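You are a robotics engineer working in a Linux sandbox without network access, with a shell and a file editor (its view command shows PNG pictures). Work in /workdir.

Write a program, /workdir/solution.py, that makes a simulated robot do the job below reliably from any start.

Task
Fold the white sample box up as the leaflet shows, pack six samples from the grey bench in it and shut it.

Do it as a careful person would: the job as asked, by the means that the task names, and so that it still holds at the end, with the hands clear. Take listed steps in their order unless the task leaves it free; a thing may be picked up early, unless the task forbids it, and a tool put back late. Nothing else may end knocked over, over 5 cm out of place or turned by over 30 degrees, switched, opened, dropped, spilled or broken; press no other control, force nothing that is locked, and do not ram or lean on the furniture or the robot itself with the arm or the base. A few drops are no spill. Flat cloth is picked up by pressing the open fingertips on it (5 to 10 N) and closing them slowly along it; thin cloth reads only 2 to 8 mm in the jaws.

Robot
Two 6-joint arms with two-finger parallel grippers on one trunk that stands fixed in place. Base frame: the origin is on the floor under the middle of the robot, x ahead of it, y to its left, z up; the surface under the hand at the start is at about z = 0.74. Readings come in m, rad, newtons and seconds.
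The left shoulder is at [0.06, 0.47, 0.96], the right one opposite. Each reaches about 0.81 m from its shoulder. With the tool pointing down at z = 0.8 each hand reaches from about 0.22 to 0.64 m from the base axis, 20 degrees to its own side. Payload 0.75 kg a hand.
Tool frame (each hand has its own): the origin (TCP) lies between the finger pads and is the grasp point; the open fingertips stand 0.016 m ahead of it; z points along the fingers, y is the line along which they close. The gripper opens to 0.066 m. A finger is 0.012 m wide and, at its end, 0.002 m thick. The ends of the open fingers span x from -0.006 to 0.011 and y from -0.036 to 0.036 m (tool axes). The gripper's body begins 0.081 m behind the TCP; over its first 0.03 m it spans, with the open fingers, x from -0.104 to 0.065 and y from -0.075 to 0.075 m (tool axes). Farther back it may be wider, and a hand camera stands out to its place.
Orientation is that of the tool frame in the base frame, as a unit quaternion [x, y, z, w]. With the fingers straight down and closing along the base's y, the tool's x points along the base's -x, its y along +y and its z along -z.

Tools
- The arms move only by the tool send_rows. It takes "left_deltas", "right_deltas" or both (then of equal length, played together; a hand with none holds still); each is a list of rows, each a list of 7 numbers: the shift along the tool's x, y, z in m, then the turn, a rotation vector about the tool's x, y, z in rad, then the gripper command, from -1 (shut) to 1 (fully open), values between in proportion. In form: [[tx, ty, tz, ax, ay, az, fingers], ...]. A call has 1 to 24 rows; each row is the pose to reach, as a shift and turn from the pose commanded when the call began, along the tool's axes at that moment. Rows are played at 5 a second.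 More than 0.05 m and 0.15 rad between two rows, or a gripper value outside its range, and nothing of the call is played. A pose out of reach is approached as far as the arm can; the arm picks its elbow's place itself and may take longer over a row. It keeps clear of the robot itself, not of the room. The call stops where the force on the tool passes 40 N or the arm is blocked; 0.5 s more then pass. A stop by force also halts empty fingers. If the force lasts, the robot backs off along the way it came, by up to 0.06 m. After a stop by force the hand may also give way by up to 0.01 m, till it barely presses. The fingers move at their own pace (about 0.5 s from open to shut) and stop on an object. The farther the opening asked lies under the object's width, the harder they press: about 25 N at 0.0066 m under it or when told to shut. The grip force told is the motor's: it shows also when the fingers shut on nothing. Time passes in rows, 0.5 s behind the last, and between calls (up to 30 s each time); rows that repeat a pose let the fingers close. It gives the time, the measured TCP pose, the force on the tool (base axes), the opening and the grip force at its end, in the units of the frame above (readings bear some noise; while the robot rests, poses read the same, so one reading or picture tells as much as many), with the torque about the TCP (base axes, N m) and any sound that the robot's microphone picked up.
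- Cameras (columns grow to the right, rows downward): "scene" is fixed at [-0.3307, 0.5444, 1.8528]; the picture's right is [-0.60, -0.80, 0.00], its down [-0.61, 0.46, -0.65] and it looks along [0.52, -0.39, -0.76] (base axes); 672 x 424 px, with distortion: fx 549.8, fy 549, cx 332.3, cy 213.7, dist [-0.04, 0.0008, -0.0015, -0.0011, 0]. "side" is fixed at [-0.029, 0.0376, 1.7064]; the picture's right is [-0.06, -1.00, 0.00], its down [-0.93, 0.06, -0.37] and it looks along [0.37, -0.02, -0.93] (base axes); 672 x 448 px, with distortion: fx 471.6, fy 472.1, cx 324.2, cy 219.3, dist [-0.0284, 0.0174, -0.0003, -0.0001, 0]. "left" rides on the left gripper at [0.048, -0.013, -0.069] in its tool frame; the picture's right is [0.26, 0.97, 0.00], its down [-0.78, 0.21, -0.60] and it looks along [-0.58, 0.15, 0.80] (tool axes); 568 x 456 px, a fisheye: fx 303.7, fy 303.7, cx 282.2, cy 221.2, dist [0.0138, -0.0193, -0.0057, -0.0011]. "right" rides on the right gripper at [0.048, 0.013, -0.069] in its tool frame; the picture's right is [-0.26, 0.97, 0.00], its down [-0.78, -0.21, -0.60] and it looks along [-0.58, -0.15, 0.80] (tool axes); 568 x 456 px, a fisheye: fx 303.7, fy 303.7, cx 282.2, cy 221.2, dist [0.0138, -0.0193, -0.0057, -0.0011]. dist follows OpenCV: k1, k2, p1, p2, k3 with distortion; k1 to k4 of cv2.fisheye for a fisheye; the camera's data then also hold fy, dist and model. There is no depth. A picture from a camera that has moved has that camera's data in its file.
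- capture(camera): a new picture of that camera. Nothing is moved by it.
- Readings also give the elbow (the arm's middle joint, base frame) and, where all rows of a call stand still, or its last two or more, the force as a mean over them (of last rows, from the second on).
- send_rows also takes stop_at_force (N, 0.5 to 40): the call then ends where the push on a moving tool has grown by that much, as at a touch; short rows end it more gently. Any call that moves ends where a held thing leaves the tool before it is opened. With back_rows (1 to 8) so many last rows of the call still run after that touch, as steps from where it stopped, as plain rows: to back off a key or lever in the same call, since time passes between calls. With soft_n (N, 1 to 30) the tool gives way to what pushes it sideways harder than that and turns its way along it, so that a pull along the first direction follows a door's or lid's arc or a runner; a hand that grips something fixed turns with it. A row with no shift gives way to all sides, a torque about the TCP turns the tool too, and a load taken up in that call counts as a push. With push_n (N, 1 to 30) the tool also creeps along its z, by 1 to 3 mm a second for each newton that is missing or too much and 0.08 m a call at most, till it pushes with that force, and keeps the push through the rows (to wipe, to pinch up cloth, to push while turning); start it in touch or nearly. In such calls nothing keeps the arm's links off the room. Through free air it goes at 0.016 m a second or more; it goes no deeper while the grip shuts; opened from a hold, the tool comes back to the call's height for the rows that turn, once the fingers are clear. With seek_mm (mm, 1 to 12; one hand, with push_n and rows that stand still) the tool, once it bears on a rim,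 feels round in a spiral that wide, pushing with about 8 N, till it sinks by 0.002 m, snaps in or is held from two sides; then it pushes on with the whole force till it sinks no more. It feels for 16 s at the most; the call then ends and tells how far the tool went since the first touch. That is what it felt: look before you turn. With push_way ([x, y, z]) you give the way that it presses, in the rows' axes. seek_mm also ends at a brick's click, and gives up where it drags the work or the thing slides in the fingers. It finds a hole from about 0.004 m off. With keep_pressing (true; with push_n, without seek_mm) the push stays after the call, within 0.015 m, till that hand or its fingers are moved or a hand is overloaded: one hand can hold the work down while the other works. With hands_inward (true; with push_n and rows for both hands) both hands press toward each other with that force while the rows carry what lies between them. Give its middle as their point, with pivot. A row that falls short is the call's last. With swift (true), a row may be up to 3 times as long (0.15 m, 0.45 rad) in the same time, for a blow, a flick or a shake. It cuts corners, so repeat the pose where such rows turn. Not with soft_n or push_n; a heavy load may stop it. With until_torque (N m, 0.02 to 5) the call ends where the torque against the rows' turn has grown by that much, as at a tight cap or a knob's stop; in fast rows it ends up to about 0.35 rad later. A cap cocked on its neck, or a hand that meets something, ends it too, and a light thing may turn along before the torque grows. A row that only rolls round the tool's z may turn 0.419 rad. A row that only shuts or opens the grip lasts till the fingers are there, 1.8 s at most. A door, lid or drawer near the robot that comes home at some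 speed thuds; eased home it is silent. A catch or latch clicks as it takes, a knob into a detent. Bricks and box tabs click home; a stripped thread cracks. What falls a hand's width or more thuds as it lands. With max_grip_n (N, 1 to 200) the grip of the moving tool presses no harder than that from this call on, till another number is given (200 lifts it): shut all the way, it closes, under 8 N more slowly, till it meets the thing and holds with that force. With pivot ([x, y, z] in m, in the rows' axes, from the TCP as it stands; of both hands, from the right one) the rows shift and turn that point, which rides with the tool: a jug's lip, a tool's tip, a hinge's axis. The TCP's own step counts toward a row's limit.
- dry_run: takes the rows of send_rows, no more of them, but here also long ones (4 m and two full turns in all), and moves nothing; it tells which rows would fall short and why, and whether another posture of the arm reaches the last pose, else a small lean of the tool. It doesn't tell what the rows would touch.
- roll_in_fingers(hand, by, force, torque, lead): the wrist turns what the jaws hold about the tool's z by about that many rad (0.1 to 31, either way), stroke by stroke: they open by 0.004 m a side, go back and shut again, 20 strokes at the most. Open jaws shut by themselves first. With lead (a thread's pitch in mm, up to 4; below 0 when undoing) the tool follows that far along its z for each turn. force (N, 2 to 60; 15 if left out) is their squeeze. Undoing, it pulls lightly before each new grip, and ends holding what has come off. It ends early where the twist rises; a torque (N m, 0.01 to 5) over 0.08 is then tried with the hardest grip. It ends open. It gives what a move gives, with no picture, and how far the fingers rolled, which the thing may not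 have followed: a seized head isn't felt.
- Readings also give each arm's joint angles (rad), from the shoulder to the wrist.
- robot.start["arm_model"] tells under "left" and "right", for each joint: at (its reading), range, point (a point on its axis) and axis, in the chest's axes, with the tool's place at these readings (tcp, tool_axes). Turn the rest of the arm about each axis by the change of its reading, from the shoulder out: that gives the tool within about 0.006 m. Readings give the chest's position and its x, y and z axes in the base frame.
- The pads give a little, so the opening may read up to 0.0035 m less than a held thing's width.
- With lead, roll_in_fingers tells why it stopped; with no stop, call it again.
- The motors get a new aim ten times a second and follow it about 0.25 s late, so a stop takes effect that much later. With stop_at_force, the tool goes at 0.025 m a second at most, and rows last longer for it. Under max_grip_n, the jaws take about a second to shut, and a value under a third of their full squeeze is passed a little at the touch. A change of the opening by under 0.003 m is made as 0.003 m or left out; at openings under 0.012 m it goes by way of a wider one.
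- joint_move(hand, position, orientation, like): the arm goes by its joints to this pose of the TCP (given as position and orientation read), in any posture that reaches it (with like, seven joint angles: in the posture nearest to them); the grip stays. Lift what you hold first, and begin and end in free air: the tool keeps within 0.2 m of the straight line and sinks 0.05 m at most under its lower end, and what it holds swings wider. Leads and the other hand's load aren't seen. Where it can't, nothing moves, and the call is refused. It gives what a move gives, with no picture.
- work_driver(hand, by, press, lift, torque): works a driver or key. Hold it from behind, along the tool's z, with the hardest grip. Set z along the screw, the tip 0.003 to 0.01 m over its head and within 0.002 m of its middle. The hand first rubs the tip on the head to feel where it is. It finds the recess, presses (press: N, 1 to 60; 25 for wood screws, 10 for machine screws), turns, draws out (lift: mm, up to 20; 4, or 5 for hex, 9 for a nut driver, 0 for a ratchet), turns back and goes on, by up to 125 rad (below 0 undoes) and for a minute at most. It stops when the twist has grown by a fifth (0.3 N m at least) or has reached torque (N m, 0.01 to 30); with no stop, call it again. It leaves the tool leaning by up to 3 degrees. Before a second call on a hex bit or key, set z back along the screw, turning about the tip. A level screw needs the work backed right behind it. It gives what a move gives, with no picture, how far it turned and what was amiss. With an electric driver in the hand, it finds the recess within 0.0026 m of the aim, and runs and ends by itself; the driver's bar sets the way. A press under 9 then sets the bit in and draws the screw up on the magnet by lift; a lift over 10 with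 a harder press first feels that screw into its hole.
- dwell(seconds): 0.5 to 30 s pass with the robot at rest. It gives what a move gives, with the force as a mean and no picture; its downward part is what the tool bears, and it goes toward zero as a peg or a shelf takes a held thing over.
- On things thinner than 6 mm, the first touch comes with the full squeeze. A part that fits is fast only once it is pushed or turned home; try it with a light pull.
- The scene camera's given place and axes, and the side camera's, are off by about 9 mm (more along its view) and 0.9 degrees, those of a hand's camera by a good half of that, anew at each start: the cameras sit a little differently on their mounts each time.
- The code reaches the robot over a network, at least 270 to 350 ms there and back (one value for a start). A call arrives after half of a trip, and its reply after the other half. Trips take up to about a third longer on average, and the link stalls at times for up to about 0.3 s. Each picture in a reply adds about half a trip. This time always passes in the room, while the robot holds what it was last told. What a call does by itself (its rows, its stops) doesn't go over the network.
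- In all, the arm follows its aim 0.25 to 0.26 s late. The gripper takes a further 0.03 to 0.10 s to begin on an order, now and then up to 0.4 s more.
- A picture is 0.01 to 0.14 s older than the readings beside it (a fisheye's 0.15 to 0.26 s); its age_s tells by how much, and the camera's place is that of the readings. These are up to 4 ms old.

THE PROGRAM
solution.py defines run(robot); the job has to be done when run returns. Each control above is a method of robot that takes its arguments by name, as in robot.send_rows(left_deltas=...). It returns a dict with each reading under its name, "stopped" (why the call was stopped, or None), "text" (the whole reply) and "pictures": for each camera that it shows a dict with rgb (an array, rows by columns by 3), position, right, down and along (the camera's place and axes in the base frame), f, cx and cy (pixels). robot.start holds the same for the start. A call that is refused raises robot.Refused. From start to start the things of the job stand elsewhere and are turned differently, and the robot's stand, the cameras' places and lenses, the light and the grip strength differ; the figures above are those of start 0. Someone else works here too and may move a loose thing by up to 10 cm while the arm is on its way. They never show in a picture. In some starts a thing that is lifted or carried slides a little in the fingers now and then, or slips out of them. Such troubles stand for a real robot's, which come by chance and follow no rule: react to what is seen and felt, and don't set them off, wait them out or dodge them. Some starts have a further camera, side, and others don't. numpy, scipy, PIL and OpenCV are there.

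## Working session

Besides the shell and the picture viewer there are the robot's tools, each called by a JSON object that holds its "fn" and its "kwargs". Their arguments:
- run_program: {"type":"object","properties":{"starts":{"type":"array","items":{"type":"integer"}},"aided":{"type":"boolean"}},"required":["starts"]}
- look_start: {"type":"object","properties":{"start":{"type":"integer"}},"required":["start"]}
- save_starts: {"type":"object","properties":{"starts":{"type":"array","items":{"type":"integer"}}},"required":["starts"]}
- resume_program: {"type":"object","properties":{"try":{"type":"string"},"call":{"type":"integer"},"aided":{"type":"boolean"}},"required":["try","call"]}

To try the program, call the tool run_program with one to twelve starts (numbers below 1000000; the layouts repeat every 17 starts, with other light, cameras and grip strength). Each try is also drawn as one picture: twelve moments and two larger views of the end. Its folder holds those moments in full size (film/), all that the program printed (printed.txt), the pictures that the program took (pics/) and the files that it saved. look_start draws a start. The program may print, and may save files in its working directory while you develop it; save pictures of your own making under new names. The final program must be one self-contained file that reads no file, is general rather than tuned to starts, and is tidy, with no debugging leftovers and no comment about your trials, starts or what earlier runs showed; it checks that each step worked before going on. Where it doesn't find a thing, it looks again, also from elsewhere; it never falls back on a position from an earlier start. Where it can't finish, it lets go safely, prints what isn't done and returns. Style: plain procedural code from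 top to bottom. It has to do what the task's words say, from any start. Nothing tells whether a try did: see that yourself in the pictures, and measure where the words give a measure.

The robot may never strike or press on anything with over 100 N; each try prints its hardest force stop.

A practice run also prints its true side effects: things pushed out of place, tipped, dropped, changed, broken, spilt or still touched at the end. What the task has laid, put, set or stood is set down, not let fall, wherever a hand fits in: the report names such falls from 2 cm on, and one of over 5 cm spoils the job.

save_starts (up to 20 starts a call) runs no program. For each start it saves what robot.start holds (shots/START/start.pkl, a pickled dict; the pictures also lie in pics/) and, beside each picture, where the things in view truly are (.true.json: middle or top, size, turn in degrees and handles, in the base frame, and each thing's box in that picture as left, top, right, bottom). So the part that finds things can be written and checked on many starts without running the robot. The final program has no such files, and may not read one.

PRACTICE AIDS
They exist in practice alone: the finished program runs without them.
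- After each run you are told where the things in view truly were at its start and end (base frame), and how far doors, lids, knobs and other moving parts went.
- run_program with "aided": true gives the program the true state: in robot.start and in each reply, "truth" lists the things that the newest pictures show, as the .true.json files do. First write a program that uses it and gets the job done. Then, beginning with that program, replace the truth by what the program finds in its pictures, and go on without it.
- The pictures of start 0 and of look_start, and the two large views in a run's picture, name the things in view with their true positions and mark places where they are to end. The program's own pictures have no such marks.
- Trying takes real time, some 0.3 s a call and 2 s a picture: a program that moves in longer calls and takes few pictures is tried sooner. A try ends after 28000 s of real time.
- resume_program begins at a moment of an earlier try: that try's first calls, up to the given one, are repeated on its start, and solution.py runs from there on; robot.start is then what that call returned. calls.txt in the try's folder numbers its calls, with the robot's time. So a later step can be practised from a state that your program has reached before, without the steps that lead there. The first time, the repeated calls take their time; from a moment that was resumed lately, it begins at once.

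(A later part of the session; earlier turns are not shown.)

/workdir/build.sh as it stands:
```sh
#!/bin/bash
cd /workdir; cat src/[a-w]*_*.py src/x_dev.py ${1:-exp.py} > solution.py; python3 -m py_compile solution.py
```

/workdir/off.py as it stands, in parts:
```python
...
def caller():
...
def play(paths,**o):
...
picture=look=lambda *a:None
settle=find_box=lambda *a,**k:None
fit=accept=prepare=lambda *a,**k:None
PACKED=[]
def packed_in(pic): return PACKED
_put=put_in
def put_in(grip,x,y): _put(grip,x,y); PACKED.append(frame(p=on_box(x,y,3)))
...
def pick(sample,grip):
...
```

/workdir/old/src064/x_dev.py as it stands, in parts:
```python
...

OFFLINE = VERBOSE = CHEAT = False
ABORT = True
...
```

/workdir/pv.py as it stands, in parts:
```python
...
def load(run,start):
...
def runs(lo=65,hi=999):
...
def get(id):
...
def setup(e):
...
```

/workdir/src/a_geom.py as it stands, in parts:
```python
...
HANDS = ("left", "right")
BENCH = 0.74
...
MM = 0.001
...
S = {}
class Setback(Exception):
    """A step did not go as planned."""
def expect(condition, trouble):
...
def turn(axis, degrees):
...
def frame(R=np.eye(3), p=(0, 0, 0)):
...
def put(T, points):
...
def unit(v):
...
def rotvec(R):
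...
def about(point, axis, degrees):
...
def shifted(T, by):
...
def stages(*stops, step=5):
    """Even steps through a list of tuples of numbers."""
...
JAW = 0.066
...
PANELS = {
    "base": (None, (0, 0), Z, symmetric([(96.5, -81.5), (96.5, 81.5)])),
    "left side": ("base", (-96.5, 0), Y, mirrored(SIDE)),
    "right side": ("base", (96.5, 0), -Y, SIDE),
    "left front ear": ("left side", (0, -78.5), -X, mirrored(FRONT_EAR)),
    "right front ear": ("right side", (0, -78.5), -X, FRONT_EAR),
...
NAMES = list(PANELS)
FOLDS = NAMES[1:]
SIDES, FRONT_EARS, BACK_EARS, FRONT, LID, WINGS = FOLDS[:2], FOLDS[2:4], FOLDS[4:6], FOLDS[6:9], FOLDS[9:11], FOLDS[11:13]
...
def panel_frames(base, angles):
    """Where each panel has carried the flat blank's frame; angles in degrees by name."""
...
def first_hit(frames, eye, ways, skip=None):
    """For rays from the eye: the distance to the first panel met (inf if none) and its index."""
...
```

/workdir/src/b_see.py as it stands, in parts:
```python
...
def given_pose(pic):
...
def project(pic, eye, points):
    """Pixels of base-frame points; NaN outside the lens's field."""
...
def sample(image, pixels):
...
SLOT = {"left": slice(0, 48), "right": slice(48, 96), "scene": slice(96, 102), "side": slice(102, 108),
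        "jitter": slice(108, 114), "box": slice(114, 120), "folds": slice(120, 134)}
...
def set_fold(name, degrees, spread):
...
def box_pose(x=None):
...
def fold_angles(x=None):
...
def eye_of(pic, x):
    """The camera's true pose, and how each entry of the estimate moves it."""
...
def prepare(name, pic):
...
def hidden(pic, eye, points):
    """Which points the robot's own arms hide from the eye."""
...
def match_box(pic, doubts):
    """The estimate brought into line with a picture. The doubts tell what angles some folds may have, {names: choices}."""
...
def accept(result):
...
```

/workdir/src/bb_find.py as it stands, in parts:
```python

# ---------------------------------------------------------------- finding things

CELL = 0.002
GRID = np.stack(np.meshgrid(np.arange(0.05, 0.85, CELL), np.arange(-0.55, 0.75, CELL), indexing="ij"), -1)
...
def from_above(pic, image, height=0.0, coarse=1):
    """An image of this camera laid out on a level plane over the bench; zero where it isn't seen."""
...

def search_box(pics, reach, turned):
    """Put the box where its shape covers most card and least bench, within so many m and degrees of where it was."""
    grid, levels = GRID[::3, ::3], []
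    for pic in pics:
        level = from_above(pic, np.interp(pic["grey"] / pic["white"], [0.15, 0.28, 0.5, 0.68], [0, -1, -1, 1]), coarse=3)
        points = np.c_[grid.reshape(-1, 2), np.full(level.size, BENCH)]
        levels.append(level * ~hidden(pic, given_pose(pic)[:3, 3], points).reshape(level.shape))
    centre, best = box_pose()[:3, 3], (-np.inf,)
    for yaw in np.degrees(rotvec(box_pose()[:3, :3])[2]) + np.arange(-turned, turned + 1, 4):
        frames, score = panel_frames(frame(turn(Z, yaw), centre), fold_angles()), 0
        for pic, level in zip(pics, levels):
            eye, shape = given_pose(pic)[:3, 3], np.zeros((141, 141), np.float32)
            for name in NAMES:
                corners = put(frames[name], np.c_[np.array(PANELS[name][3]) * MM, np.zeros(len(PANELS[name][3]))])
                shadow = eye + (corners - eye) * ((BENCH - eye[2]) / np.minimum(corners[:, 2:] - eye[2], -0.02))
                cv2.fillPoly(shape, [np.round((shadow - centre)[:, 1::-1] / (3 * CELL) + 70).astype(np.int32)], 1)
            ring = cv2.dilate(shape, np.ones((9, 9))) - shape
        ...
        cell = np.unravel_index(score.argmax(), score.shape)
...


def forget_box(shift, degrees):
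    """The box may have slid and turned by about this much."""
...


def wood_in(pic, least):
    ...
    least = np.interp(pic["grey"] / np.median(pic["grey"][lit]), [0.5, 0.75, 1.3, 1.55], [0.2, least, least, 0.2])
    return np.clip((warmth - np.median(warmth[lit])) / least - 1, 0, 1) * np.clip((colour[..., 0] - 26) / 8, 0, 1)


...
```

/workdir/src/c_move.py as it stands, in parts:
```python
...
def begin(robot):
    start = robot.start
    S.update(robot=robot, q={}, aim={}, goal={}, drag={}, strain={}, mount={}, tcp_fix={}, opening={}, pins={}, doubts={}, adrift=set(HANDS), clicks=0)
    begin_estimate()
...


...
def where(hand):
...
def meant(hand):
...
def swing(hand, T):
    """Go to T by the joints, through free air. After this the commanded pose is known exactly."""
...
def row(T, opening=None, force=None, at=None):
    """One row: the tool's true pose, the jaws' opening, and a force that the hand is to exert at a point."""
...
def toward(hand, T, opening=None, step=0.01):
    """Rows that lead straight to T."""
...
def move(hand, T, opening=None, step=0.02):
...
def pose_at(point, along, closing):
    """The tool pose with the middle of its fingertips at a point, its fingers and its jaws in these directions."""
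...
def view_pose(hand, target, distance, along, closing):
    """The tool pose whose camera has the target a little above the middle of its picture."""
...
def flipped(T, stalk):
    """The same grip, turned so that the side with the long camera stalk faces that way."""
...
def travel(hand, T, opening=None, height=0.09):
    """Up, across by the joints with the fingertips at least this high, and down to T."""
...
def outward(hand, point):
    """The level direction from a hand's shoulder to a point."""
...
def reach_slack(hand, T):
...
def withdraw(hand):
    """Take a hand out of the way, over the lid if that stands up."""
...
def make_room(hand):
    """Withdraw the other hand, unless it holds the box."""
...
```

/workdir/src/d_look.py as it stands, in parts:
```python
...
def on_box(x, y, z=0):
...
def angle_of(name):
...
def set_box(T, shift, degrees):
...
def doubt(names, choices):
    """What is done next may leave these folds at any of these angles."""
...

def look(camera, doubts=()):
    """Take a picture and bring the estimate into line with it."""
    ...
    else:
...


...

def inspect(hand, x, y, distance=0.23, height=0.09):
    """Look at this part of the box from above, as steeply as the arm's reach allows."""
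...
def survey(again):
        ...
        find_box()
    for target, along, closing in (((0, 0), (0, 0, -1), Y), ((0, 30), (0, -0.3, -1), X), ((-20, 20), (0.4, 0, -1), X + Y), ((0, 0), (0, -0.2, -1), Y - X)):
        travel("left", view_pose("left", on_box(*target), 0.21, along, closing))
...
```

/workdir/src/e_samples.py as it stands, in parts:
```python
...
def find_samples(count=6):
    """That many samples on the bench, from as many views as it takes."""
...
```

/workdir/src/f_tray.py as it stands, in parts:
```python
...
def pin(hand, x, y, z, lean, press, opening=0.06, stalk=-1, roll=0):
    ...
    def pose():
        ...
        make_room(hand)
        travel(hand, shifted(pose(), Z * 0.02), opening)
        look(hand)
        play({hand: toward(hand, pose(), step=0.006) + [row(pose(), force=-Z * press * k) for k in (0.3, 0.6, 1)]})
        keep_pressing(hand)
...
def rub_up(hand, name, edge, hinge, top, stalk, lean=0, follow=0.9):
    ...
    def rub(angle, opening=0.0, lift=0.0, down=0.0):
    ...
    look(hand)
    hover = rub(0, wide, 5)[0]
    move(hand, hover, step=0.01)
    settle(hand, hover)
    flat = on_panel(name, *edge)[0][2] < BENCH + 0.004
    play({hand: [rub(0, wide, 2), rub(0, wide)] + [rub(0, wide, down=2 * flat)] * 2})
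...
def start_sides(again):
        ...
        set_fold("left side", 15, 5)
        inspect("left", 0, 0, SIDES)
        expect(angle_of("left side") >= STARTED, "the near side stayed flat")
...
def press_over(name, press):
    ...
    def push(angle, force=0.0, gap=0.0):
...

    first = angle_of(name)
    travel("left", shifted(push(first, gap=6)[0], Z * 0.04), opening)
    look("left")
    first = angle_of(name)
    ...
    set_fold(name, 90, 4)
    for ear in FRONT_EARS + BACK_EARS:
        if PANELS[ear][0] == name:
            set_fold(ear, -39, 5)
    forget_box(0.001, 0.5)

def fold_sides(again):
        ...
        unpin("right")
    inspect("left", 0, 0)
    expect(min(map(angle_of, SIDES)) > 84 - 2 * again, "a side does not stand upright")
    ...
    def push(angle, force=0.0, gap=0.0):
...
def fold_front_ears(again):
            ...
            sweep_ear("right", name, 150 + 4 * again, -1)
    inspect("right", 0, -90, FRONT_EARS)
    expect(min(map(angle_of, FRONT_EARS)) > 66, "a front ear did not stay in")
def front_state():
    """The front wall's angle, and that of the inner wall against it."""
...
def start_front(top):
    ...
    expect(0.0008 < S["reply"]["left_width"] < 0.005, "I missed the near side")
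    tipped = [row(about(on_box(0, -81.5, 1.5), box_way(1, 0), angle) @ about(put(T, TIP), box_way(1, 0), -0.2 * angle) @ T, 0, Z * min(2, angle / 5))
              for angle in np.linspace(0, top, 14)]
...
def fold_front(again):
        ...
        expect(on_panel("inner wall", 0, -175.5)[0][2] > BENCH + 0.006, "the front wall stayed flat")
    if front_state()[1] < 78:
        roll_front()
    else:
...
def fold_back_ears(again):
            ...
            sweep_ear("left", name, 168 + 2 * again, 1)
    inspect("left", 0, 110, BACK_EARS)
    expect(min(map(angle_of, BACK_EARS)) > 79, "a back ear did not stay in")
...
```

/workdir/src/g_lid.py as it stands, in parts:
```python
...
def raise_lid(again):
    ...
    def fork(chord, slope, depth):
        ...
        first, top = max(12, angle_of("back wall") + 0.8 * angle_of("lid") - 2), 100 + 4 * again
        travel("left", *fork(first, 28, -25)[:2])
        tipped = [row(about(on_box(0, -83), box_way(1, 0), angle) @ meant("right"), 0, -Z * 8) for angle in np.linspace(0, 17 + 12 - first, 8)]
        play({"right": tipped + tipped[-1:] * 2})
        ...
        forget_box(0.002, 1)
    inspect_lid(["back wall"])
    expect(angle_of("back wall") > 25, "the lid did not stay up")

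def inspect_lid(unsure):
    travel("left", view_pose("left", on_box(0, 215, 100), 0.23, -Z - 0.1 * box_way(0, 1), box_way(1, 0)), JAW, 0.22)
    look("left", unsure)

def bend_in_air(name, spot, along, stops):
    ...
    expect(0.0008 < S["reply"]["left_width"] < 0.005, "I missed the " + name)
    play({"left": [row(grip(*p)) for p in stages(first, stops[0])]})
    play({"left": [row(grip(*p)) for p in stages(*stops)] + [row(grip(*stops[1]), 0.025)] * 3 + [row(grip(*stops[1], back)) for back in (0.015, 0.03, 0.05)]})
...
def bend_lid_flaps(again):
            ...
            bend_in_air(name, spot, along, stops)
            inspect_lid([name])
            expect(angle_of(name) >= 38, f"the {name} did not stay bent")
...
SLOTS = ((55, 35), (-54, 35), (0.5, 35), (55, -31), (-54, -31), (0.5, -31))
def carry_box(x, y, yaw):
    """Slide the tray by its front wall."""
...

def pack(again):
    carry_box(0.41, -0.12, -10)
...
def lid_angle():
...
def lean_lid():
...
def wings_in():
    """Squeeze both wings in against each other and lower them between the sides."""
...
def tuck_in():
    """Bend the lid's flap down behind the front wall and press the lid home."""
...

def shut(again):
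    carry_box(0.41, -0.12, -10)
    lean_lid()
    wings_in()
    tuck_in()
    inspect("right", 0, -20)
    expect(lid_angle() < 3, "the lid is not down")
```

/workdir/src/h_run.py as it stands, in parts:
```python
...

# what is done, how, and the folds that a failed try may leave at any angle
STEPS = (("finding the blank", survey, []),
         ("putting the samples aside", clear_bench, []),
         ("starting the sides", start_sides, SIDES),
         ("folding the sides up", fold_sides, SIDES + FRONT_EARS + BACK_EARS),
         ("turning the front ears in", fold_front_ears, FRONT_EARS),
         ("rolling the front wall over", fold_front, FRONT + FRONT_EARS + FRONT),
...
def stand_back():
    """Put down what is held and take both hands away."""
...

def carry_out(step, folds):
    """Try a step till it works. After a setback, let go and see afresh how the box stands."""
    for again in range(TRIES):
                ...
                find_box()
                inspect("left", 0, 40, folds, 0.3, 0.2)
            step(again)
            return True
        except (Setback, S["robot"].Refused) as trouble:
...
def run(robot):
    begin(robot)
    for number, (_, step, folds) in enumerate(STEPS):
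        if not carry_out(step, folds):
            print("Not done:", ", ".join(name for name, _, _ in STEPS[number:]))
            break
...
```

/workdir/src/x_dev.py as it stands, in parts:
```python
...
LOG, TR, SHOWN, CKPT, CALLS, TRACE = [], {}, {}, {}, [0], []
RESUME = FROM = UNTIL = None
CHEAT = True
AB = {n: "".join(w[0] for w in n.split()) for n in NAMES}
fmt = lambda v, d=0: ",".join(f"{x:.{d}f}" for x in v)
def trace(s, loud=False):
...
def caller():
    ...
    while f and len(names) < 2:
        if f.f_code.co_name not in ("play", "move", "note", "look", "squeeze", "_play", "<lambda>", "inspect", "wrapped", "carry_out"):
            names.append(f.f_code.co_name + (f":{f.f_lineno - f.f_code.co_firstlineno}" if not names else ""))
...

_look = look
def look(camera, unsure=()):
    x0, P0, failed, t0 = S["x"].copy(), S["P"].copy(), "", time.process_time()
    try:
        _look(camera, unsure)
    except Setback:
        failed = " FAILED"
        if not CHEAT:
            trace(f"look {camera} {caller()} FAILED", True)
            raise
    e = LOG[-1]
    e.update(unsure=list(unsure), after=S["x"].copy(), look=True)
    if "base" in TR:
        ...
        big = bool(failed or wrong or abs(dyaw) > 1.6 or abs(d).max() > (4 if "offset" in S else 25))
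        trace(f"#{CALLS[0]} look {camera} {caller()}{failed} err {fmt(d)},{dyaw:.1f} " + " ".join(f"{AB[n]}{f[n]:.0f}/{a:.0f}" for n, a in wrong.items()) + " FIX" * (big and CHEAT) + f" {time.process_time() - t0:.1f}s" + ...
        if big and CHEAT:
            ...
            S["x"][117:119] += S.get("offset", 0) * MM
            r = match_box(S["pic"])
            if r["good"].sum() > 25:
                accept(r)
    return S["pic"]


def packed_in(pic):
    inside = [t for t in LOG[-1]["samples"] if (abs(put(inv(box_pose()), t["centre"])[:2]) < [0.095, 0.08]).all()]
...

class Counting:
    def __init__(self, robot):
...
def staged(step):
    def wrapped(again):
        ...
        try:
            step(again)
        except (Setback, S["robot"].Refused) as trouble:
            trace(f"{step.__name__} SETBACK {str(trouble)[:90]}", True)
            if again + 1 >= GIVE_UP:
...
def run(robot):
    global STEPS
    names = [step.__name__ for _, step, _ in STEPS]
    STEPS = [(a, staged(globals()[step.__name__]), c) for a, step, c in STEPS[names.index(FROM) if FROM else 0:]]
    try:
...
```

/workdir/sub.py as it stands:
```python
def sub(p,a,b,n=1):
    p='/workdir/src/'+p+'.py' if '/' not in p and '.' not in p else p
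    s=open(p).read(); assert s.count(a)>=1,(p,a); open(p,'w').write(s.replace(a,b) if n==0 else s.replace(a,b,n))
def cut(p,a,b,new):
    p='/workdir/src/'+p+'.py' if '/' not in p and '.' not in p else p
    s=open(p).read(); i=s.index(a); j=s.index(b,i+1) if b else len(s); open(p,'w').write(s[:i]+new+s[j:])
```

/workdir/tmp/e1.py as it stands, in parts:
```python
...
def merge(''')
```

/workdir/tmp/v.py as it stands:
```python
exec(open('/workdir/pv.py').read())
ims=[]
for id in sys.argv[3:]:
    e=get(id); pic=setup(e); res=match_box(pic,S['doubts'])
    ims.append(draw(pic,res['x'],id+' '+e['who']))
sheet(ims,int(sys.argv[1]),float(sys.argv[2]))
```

```bash
cd /workdir; python3 - <<'E'
from sub import *
cut('bb_find','def search_box','def forget_box','''def warmth_of(pic):
    colour = cv2.GaussianBlur(pic["rgb"].astype(np.float32), (0, 0), 0.8) + 8
    return np.log(colour[..., 0] / colour[..., 2])


def search_box(pics, reach, turned):
    """Put the box where its low parts cover most card and least bench, within so many m and degrees of where it was."""
    grid, levels = GRID[::3, ::3], []
    for pic in pics:
        light, warmth = pic["grey"] / pic["white"], warmth_of(pic)
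        warmth -= np.percentile(warmth[light > 0.25], 15)
        level = np.maximum(np.interp(light, [0.5, 0.68], [-1, 1]), np.interp(warmth, [0.08, 0.16], [-1, 1])) * np.interp(light, [0.12, 0.25], [0, 1])
        level = from_above(pic, level, coarse=3)
        levels.append(level * ~hidden(pic, given_pose(pic)[:3, 3], np.c_[grid.reshape(-1, 2), np.full(level.size, BENCH)]).reshape(level.shape))
    centre, best = box_pose()[:3, 3], (-np.inf,)
    for yaw in np.degrees(rotvec(box_pose()[:3, :3])[2]) + np.arange(-turned, turned + 1, 4):
        frames, score = panel_frames(frame(turn(Z, yaw), centre), fold_angles()), 0
        for pic, level in zip(pics, levels):
            eye, shapes = given_pose(pic)[:3, 3], np.zeros((2, 141, 141), np.float32)
            for name in NAMES:
                corners = put(frames[name], np.c_[np.array(PANELS[name][3]) * MM, np.zeros(len(PANELS[name][3]))])
                shadow = eye + (corners - eye) * ((BENCH - eye[2]) / np.minimum(corners[:, 2:] - eye[2], -0.02))
                cv2.fillPoly(shapes[int(corners[:, 2].max() > BENCH + 0.07)], [np.round((shadow - centre)[:, 1::-1] / (3 * CELL) + 70).astype(np.int32)], 1)
            ring = (cv2.dilate(shapes[0], np.ones((9, 9))) - shapes[0]) * (1 - shapes[1])
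            score = score + cv2.filter2D(level, -1, shapes[0] - ring, borderType=cv2.BORDER_CONSTANT)
        score[(grid[..., 0] > 0.63) | (np.linalg.norm(grid - centre[:2], axis=2) > reach)] = -np.inf
        cell = np.unravel_index(score.argmax(), score.shape)
        best = max(best, (score[cell], yaw, *grid[cell]))
    S["x"][SLOT["box"]] = [0, 0, np.radians(best[1]), best[2], best[3], 0]
    forget_box(0.018, 4)


''')
E
export OMP_NUM_THREADS=1 OPENBLAS_NUM_THREADS=1; time python3 tmp/r.py 2>/dev/null
```

```text
shift_box        n11 coarse [1.2 1.  3. ] 
start_sides      n7 coarse [1. 2. 2.] 
run              n15 coarse [1.1 2.  3. ] 67:5:92 [  22. -133.   64.] [  22. -133.   64.] nan; 67:5:106 [  -4. -151.   46.] [  -4. -151.   46.] nan
fold_sides       n7 coarse [1.7 5.  1. ] 
fold_front_ears  n7 coarse [ 1.9 10.   3. ] 67:2:40 [ 29. -18. -27.] [ 30. -22. -55.] 0.22
fold_front       n9 coarse [1.4 7.  3. ] 
fold_back_ears   n5 coarse [2.3 7.  3. ] 
inspect_lid      n10 coarse [ 1.5  5.5 13. ] 67:2:51 [ -3.   9. 100.] [  1. -11. 170.] 0.22; 70:1:54 [ 2. -3. 70.] [ 0. -1. 64.] 0.31; 70:6:57 [-3.  9. 82.] [ 0. -1.  0.] 0.52
pack             n15 coarse [1.6 8.  5. ] 
shut             n4 coarse [1.2 9.  8.5] 
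real	0m26.105s
user	0m44.027s
sys	0m2.412s
```

```bash
cd /workdir; cat > tmp/p.py <<'E'
exec(open('/workdir/pv.py').read())
occ,free=[],[]
for rs in runs(67):
    for e in load(*rs):
        if not e['who'].startswith('pack') or not e.get('look'): continue
        pic=setup(e); r=match_box(pic,{}); accept(r); eye=eye_of(pic,S['x'])[0]; w=warmth_of(pic)
        for x,y in SLOTS:
            P=put(box_pose(),np.array([(x+a,y+b,21) for a in np.linspace(-15,15,5) for b in np.linspace(-20,20,7)])*MM)
            vis=~hidden(pic,eye[:3,3],P)&(first_hit(panel_frames(box_pose(),fold_angles()),eye[:3,3],unit(P-eye[:3,3]))[0]>np.linalg.norm(P-eye[:3,3],axis=1))
            px=project(pic,eye,P[vis]); o=any(np.linalg.norm(np.array(t['centre'])-on_box(x,y,12))<0.02 for t in e['samples'])
            (occ if o else free).append((np.nanmedian(sample(pic['grey'],px))/pic['white'],np.nanmedian(sample(w,px)),vis.mean()))
for a in (occ,free): print(len(a),'\n',np.percentile(a,[0,5,50,95,100],axis=0).T*100)
print(np.array(sorted(occ,key=lambda r:r[1])[:6])*100)
E
python3 tmp/p.py; python3 tmp/v.py 3 0.9 70:0:56 70:0:74 70:6:79
```

```text
119 
 [[ 27.7  28.5  39.4  48.2  49.8]
 [ 26.5  49.4  65.6  81.9  88.5]
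 [ 57.1  85.7 100.  100.  100. ]]
115 
 [[ 60.6  66.   88.1  97.8 100. ]
 [  0.    0.1  12.7  18.4  19.2]
 [ 48.6  89.7 100.  100.  100. ]]
[[ 30.3  26.5 100. ]
 [ 30.1  28.2 100. ]
 [ 35.4  47.8 100. ]
 [ 34.8  48.5 100. ]
 [ 35.4  48.7 100. ]
 [ 33.6  49.4 100. ]]
```

View /workdir/tmp/a.png

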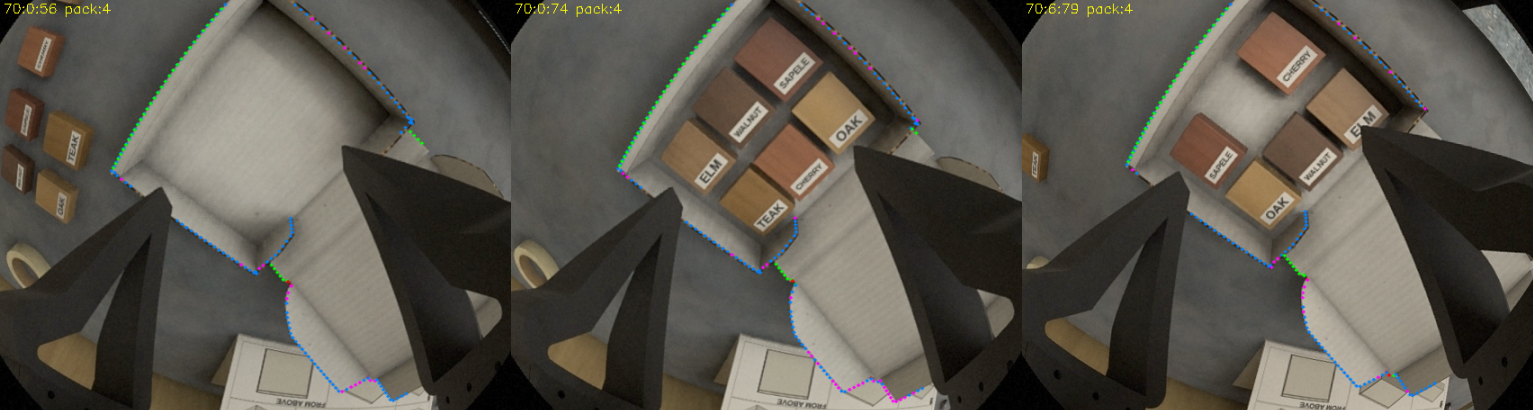

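```bash
cd /workdir; python3 - <<'E'
from sub import *
cut('d_look','def look(','def inspect','''def look(camera, doubts=None):
    """Take a picture and bring the estimate into line with it. A poor match counts only if it shows much and the box was free to move."""
    pic = picture(camera)
    result = match_box(pic, doubts or {})
    good = result["good"]
    if good.sum() >= max(20, len(good) / 2):
        accept(result)
    else:
        expect(doubts is None and (len(good) < 60 or S["pins"]), "the box is not as I expected it")
    return pic


def check_folds(camera):
    """Look, and settle the folds that are in doubt."""
    pic = look(camera, S["doubts"])
    S["doubts"] = {}
    return pic


''')
cut('d_look','def inspect','    for target, along, closing','''def hover(hand, x, y, distance, height):
    """Bring a hand's camera over this part of the box, as steeply as the arm's reach allows."""
    target = on_box(x, y, 20)
    out = outward(hand, target)
    poses = (view_pose(hand, target, distance, -Z + lean * out, np.cross(Z, out)) for lean in np.arange(-0.2, 1.5, 0.1))
    T = next((T for T in poses if reach_slack(hand, T) > 0.25), None)
    expect(T is not None, "the box is out of reach")
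    make_room(hand)
    travel(hand, T, JAW, height)


def inspect(hand, x, y):
    hover(hand, x, y, 0.23, 0.09)
    return check_folds(hand)


def find_box():
    """Look for the box from high above. If it is lost, search the whole bench with all cameras first."""
    if S["lost"]:
        set_box(frame(p=[0.42, 0.1, BENCH]), 0, 0)
        search_box([picture(name) for name in S["robot"].start["pictures"]], 0.6, 60)
    S["lost"] = True
    hand = "left" if on_box(0, 0)[1] > -0.08 else "right"
    hover(hand, 0, 20, 0.33, 0.22)
    search_box([picture(hand)], 0.12, 24)
    check_folds(hand)
    S["lost"] = False


def survey(again):
    """Find the blank, and learn from it where the hands and cameras truly are."""
    if not again:
        for hand in HANDS:
            pic = prepare(hand, S["robot"].start["pictures"][hand])
            accept(fit(pic, finger_edges, (20, 12, 6, 3, 3), S["x"], 1))
            swing(hand, where(hand))
        withdraw("right")
        find_box()
''')
sub('c_move','doubts={}, adrift','doubts={}, lost=True, adrift')
sub('bb_find','''    colour = cv2.GaussianBlur(pic["rgb"].astype(np.float32), (0, 0), 0.8) + 8
    warmth = np.log(colour[..., 0] / colour[..., 2])
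    lit =''','''    warmth, red = warmth_of(pic), cv2.GaussianBlur(pic["rgb"][..., 0].astype(np.float32), (0, 0), 0.8)
    lit =''')
sub('bb_find','np.clip((colour[..., 0] - 26) / 8, 0, 1)','np.clip((red - 18) / 8, 0, 1)')
sub('bb_find','''def warmth_of(pic):
''','''def warmth_of(pic):
    """The log of red over blue: lowest on the bench, higher on card and highest on wood."""
''')
# tray
sub('f_tray','''    hover = rub(0, wide, 5)[0]
    move(hand, hover, step=0.01)
    settle(hand, hover)
''','''    above = rub(0, wide, 5)[0]
    move(hand, above, step=0.01)
    settle(hand, above)
    for side in SIDES:
        doubt([side], range(0, 48, 2))
''')
sub('f_tray','inspect("left", 0, 0, SIDES)','inspect("left", 0, 0)',0)
sub('f_tray','''    first = angle_of(name)
    rows = toward("left", push(first, gap=6)[0])''','''    first, ears = angle_of(name), [ear for ear in FOLDS if PANELS[ear][0] == name]
    doubt([name] + ears, stages((0, 0, 0), (72, 0, 0), (94, -43, -43), (100, -43, -43), step=2.5))
    rows = toward("left", push(first, gap=6)[0])''')
sub('f_tray','''    for ear in FRONT_EARS + BACK_EARS:
        if PANELS[ear][0] == name:
            set_fold(ear, -39, 5)
''','''    for ear in ears:
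        set_fold(ear, -39, 5)
''')
sub('f_tray','''    first = angle_of(name)
    move(hand, shifted(push(first, gap=0.01)''','''    first = angle_of(name)
    doubt([name], range(-50, 100, 3))
    move(hand, shifted(push(first, gap=0.01)''')
sub('f_tray','inspect("right", 0, -90, FRONT_EARS)','inspect("right", 0, -90)')
sub('f_tray','inspect("left", 0, 110, BACK_EARS)','inspect("left", 0, 110)')
sub('f_tray','''    tipped = [row(about(on_box(0, -81.5, 1.5)''','''    doubt(["front wall"], range(0, 24, 2))
    tipped = [row(about(on_box(0, -81.5, 1.5)''')
sub('f_tray','''    if front_state()[1] < 78:
''','''    doubt(FRONT, stages((0, 0, 0), (12, 0, 0), (15, 20, 5), (25, 40, 12), (50, 50, 40), (50, 40, 70), (52, 55, 75), (90, 80, 100), (90, 90, 90), step=3))
    if front_state()[1] < 78:
''')
sub('f_tray','''        travel(hand, shifted(pose(), Z * 0.02), opening)
        look(hand)
        play({hand: toward(hand, pose(), step=0.006) + [''','''        travel(hand, shifted(pose(), Z * 0.02), 0.06)
        look(hand)
        play({hand: [row(meant(hand), opening)] * 3 * (opening < 0.06) + toward(hand, pose(), step=0.006) + [''')
# lid
sub('g_lid','''        travel("left", *fork(first, 28, -25)[:2])
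''','''        doubt(["back wall"], range(0, 60, 2))
        travel("left", *fork(first, 28, -25)[:2])
''')
sub('g_lid','inspect_lid(["back wall"])','inspect_lid()')
sub('g_lid','inspect_lid([name])','inspect_lid()')
sub('g_lid','def inspect_lid(unsure)','def inspect_lid()')
sub('g_lid','look("left", unsure)','check_folds("left")')
sub('g_lid','''    play({"left": [row(grip(*p)) for p in stages(first, stops[0])]})''','''    doubt([name], range(0, 70, 3))
    play({"left": [row(grip(*p)) for p in stages(first, stops[0])]})''')
cut('g_lid','def pack(again)','# ------','''def free_slots(pic):
    """The places in the tray where card shows, not wood."""
    eye, warmth, free = eye_of(pic, S["x"])[0], warmth_of(pic), []
    whiteness = pic["grey"] / pic["white"] - warmth + np.median(warmth[pic["grey"] > 0.8 * pic["white"]])
    for x, y in SLOTS:
        spots = np.array([on_box(x + a, y + b, 21) for a in range(-14, 15, 7) for b in range(-18, 19, 6)])
        seen = sample(whiteness, project(pic, eye, spots))[~hidden(pic, eye[:3, 3], spots)]
        expect(np.isfinite(seen).sum() > 8, "I can't see into the tray")
        if np.nanmedian(seen) > 0.37:
            free.append((x, y))
    return free


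def pack(again):
    carry_box(0.41, -0.12, -10)
    grip = flipped(pose_at(Z * 0.012, -Z, X), -Y)
    for _ in range(16):
        free = free_slots(inspect("right", 0, 0))
        if not free:
            return
        loose = S["samples"] = S["samples"] if len(S["samples"]) == len(free) else find_samples(len(free))
        loose.sort(key=lambda T: np.linalg.norm(T[:3, 3] - on_box(0, 0)))
        sample = loose.pop(0)
        if pick(sample if sample[0, 0] > 0 else sample @ frame(turn(Z, 180)), grip):
            put_in(grip, *free[0])
    raise Setback("the samples could not be packed")


''')
cut('g_lid','def shut(again)',None,'''def shut(again):
    if lid_angle() > 100:
        carry_box(0.41, -0.12, -10)
    flaps = WINGS + ["lid flap"]
    doubt(LID + flaps, stages((30, 0, 48, 48, 56), (50, 25, 48, 48, 56), (52, 55, 50, 50, 56), (90, 50, 88, 88, 56), (90, 80, 88, 88, 70), (90, 92, 88, 88, 88), step=3))
    if lid_angle() > 45:
        lean_lid()
        wings_in()
    for name in flaps:
        doubt([name], [*range(0, 50, 5), 56 + 32 * (name in WINGS), 88])
    if lid_angle() > 3:
        tuck_in()
    inspect("right", 0, -20)
    expect(lid_angle() < 3, "the lid is not down")
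    expect(min(map(angle_of, flaps)) > 50, "a flap of the lid is outside the tray")
''')
cut('h_run','# what is done','TRIES','''STEPS = (("finding the blank", survey),
         ("putting the samples aside", clear_bench),
         ("starting the sides", start_sides),
         ("folding the sides up", fold_sides),
         ("turning the front ears in", fold_front_ears),
         ("rolling the front wall over", fold_front),
         ("turning the back ears in", fold_back_ears),
         ("raising the back wall", raise_lid),
         ("bending the lid's flaps", bend_lid_flaps),
         ("packing the samples", pack),
         ("shutting the lid", shut))
''')
sub('h_run','def carry_out(step, folds)','def carry_out(step)')
sub('h_run','''                inspect("left", 0, 40, folds, 0.3, 0.2)
            step(again)
''','''            step(again)
            S["doubts"] = {}
''')
sub('h_run','(_, step, folds) in','(_, step) in')
sub('h_run','carry_out(step, folds):\n            print','carry_out(step):\n            print')
sub('h_run','for name, _, _ in STEPS','for name, _ in STEPS')
# dev
sub('x_dev','def look(camera, unsure=()):\n    x0, P0, failed, t0 = S["x"].copy(), S["P"].copy(), "", time.process_time()\n    try:\n        _look(camera, unsure)\n    except Setback:\n        failed = " FAILED"\n        if not CHEAT:\n            trace(f"look {camera} {caller()} FAILED", True)\n            raise\n',
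'''def look(camera, doubts=None):
    x0, P0, failed, t0 = S["x"].copy(), S["P"].copy(), "", time.process_time()
    try:
        _look(camera, doubts)
    except Setback:
        failed = " FAILED"
        if not CHEAT:
            LOG[-1].update(doubts=dict(doubts or {}), after=S["x"].copy(), look=True)
            trace(f"look {camera} {caller()} FAILED", True)
            raise
''')
sub('x_dev','e.update(unsure=list(unsure), after','e.update(doubts=dict(doubts or {}), after')
sub('x_dev','r = match_box(S["pic"])','r = match_box(S["pic"], {})')
sub('x_dev','''            if r["good"].sum() > 25:
                accept(r)
''','''            if r["good"].sum() > 25:
                accept(r)
    else:
        x = S["x"][SLOT["box"]]
        trace(f"#{CALLS[0]} look {camera} {caller()} {S['match']} box {fmt(x[3:5] * 1000)},{np.degrees(x[2]):.0f} moved {fmt((S['x'] - x0)[117:119] * 1000)} " + " ".join(f"{AB[n]}={angle_of(n):.0f}" for n in sum(doubts or {}, ())))
''')
sub('x_dev','''_look = look
''','''_match_box = match_box
def match_box(pic, doubts):
    r = _match_box(pic, doubts)
    S["match"] = f"{r['good'].sum()}/{len(r['good'])}"
    return r


_look = look
''')
sub('x_dev','{caller()}{failed} err','{caller()}{failed} {S[\'match\']} err')
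cut('x_dev','def packed_in','class Counting','')
sub('x_dev','"inspect", "wrapped"','"inspect", "check_folds", "hover", "wrapped"')
sub('x_dev','for _, step, _ in STEPS]','for _, step in STEPS]')
sub('x_dev','[(a, staged(globals()[step.__name__]), c) for a, step, c in','[(a, staged(globals()[step.__name__])) for a, step in')
sub('x_dev','CHEAT = True','CHEAT = False')
E
cat off.py | head -70
```

```text
# offline kinematic check against a perfectly tracking fake robot: python3 off.py LAYOUT [FROM_STEP] [UNTIL_STEP]
import glob,pickle,sys,json
from scipy.spatial import cKDTree
exec(''.join(open(f).read() for f in sorted(glob.glob('/workdir/src/[a-w]*_*.py'))))
def boxpts(x,y,z,d=10):
    g=[np.linspace(a,b,max(2,int((b-a)/d)+1)) for a,b in (x,y,z)]
    return np.stack(np.meshgrid(*g),-1).reshape(-1,3)
BODYP=np.r_[boxpts((-22,22),(-75,75),(-103,-76)),boxpts((-104,-60),(-22,22),(-125,-85)),boxpts((-60,30),(-30,30),(-200,-103),15),boxpts((38,65),(-22,22),(-80,-59))]*MM
def fingers(w):
    P=[]
    for z in np.linspace(8,-76,15):
        d=16-z; hx=min(28,5+d*0.34); t=min(28,1.5+d*0.45)
        P+=[(3.5*(d<30)+sx*hx,s*(w*500+y),z) for s in(-1,1) for sx in(-1,0,1) for y in (d*0.087,t)]
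    return np.array(P)*MM
W={}
def caller():
    f=sys._getframe(2); n=[]
    while f and len(n)<2:
        if f.f_code.co_name not in ('play','move','squeeze'): n.append(f.f_code.co_name+f':{f.f_lineno-f.f_code.co_firstlineno}')
        f=f.f_back
    return '<'.join(n)
class Fake:
    Refused=KeyError
    def __init__(s,n):
        s.start=pickle.load(open(f'/workdir/shots/{n}/start.pkl','rb')); s.t=0
    def reply(s):
        r={'stopped':None,'text':'','clock':s.t,'heard':'click'}
        for h in HANDS:
            q=S['goal'][h]; r[h+'_joint angles']=np.insert(q,2,0); r[h+'_position']=told(h,q)[:3,3]; o=S['opening'][h]
            r[h+'_width']=o if o>0 else S['w0']; r[h+'_grasp_force']=20*(o==0)
        return r
    def send_rows(s,**k):
        s.t+=max(len(k.get(h+'_deltas',[])) for h in HANDS)*.2+.9
        return s.reply()
    def joint_move(s,**k): return s.reply()
def low(k,v,extra=''):
    if v<W.get(k,(9,))[0]: W[k]=(v,extra)
def cloud(h,T,w): return put(T,np.r_[BODYP,fingers(w)])
_play=play
def play(paths,**o):
    who=caller(); W.clear()
    if not who.startswith('travel'): S['w0']={"start_front":.002,'pick':.045,'put_in':.045,'set_down':.045,'bend_in_air':.002,'wings_in':.002}.get(who.split(':')[0],.009)
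    for h,path in paths.items():
        oh=HANDS[h=='left']; tree=cKDTree(cloud(oh,meant(oh),S['opening'][oh])); w=S['opening'][h]; q=S['goal'][h]
        fr=panel_frames(box_pose(),fold_angles())
        bp=cKDTree(np.concatenate([put(fr[n],RIM_PLACE[RIM_PANEL==i]) for i,n in enumerate(NAMES)]))
        for T,op,wr in path:
            w=w if op is None else op; q=solve(h,T,q); qq=q+GIVE*SIGN[h]*[wr@twists(F)[:,:3]@ax for F,ax in zip(chain(h,q),AXES)]; j=np.minimum(qq-LOW,HIGH-qq)
            low('slack',j.min(),f'{h[0]}{j.argmin()+1}'); low('miss',-np.linalg.norm(true_tool(h,q)[:3,3]-T[:3,3]),h[0])
            low('pitch',abs(q[4]),h[0]); low('room',body_gap(T),h[0]); low('easel',leaflet_gap(T),h[0]); low('box',bp.query(put(T,BODYP))[0].min(),h[0])
            if len(paths)==1: low('hands',tree.query(cloud(h,T,w))[0].min())
            if who.startswith('travel'): low('fing',bp.query(put(T,fingers(w)))[0].min(),h[0])
    lim=dict(pitch=0.2,slack=0.08,miss=-0.001,room=0.01,easel=0.0,box=0.01,hands=0.02,fing=0.004)
    bad=' '.join(f"{k} {v*(1 if k in('slack','pitch') else 1000):.{2 if k in('slack','pitch') else 0}f}{e}" for k,(v,e) in W.items() if v<lim[k])
    if bad: print('  ',who,bad)
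    return _play(paths,**o)
picture=look=lambda *a:None
settle=find_box=lambda *a,**k:None
fit=accept=prepare=lambda *a,**k:None
PACKED=[]
def packed_in(pic): return PACKED
_put=put_in
def put_in(grip,x,y): _put(grip,x,y); PACKED.append(frame(p=on_box(x,y,3)))
def samples_in(pic): return [T for T in SAMPLES]
_pick=pick
def pick(sample,grip):
    r=_pick(sample,grip); SAMPLES[:]=merge(SAMPLES,[sample])[:-1]; return r
_park=park
def park(*a):
    p=_park(*a)
```

```bash
cd /workdir; sed -n 70,100p off.py; python3 - <<'E'
from sub import *
sub('off.py','def packed_in(pic): return PACKED','def free_slots(pic): return list(SLOTS[len(PACKED):])\nshows=lambda *a:True\nhidden_=0')
sub('off.py','SAMPLES[:]=merge(SAMPLES,[sample])[:-1]','SAMPLES[:]=[T for T in SAMPLES if np.linalg.norm(T[:3,3]-sample[:3,3])>0.03]')
E
cat > tmp/g.py <<'E'
exec(open('/workdir/pv.py').read())
cv2.setNumThreads(1)
class R: pass
for n in sorted(int(p.split('/')[-2]) for p in glob.glob('/workdir/shots/*/start.pkl')):
    r=R(); r.start=pickle.load(open(f'/workdir/shots/{n}/start.pkl','rb')); begin(r); s=''
    for hand in HANDS:
        pic=prepare(hand,r.start['pictures'][hand]); res=fit(pic,finger_edges,(20,12,6,3,3),S['x'],1); accept(res); s+=f" {res['good'].sum()}/{len(res['good'])}"
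    set_box(frame(p=[0.42,0.1,BENCH]),0,0)
    search_box([prepare(k,p) for k,p in r.start['pictures'].items()],0.6,60)
    import json
    t=[t for f in glob.glob(f'/workdir/shots/{n}/pics/*.true.json') for t in json.load(open(f)) if t['name']=='white sample box'][0]
    print(n,s,(S['x'][116:119]-np.r_[np.radians(t['yaw']),t['centre'][:2]])*[57.3,1000,1000],end=' | ')
E
OMP_NUM_THREADS=1 python3 tmp/g.py
```

```text
    p=_park(*a)
    if p is not None: SAMPLES.append(p)
    return p
if __name__=='__main__':
  for n in map(int,sys.argv[1].split(',')):
    r=Fake(n); begin(r); S['w0']=0.009
    for h in HANDS: S['aim'][h]=told(h,S['q'][h])
    T={}; SAMPLES=[]; PACKED.clear()
    for f in glob.glob(f'/workdir/shots/{n}/pics/*.true.json'):
        t=json.load(open(f)); t=t if isinstance(t,list) else t['things']
        T.update({x['name']:x for x in t}); SAMPLES=merge(SAMPLES,[frame(turn(Z,x['yaw']),[*x['centre'][:2],BENCH]) for x in t if x['name']=='sample'])
    b=T['white sample box']; set_box(frame(turn(Z,b['yaw']),b['centre']),0,0)
    for _,step,_ in STEPS:
        if step.__name__==(sys.argv+[None])[2]: break
        if step.__name__=='clear_bench' and len(SAMPLES)<6: continue
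        try: step(0)
        except Setback as e: print('  SETBACK',e)
        print(n,step.__name__,f'{r.t:.0f}s')
    else: stand_back()Traceback (most recent call last):
  File "/workdir/tmp/g.py", line 11, in <module>
    t=[t for f in glob.glob(f'/workdir/shots/{n}/pics/*.true.json') for t in json.load(open(f)) if t['name']=='white sample box'][0]
                                                                                                   ~^^^^^^^^
TypeError: string indices must be integers, not 'str'
```

```bash
cd /workdir; sed -i "s/for t in json.load(open(f)) if/for t in json.load(open(f))['things'] if/" tmp/g.py; python3 - <<'E'
from sub import *
sub('off.py','W={}','W={}\ndef merge(known,seen): return [F for F in known if all(np.linalg.norm(F[:3,3]-T[:3,3])>0.035 for T in seen)]+seen')
sub('off.py','for _,step,_ in STEPS','for _,step in STEPS')
sub('off.py','settle=find_box=lambda *a,**k:None','settle=search_box=lambda *a,**k:None\n_fb=find_box\ndef find_box():\n    S["lost"]=False; _fb()')
sub('off.py',"        print(n,step.__name__,f'{r.t:.0f}s')","        print(n,step.__name__,f'{r.t:.0f}s')\n        if len(sys.argv)>3: stand_back(); find_box()")
E
OMP_NUM_THREADS=1 python3 tmp/g.py; echo; python3 off.py 0 - rec 2>&1 | tail -50
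```

```text
0  57/58 57/58 [ -1. -25.   7.] | 1  51/58 58/58 [ 0.  0. -1.] | 2  55/58 57/58 [ 1. 11. -6.] | 3  56/58 39/58 [-1.  4. -1.] | 4  58/58 58/58 [ -1.  -2. -12.] | 5  50/58 56/58 [ 0.  9. -7.] | 6  58/58 55/58 [2. 6. 4.] | 7  54/58 54/58 [  0. -15.   1.] | 8  58/58 53/58 [ 2.  3. -7.] | 9  57/58 58/58 [ 0. -1.  3.] | 10  58/58 55/58 [-1. -6.  3.] | 11  57/58 58/58 [-1.  8. 10.] | 12  41/58 55/58 [ 0.  3. -7.] | 13  57/58 58/58 [2. 8. 7.] | 14  58/58 58/58 [ -1.   1. -12.] | 15  54/58 39/58 [0. 2. 0.] | 16  58/58 56/58 [ -1. -12.  10.] | 
0 survey 31s
0 clear_bench 139s
0 start_sides 264s
   press_over:17<fold_sides:4 slack 0.05l2
   travel:14<press_over:12 hands 20
0 fold_sides 345s
0 fold_front_ears 418s
   start_front:10<fold_front:3 box 8l
   start_front:15<fold_front:3 box 8l
   start_front:16<fold_front:3 box 8l
   let_go:5<start_front:17 box 8l
0 fold_front 515s
0 fold_back_ears 579s
0 raise_lid 630s
   bend_in_air:10<bend_lid_flaps:7 easel -1l
0 bend_lid_flaps 725s
0 pack 907s
   lean_lid:5<shut:6 box 10l
0 shut 1015s
```

```bash
cd /workdir; ./build.sh exp_empty.py
```

```text
(no output)
```

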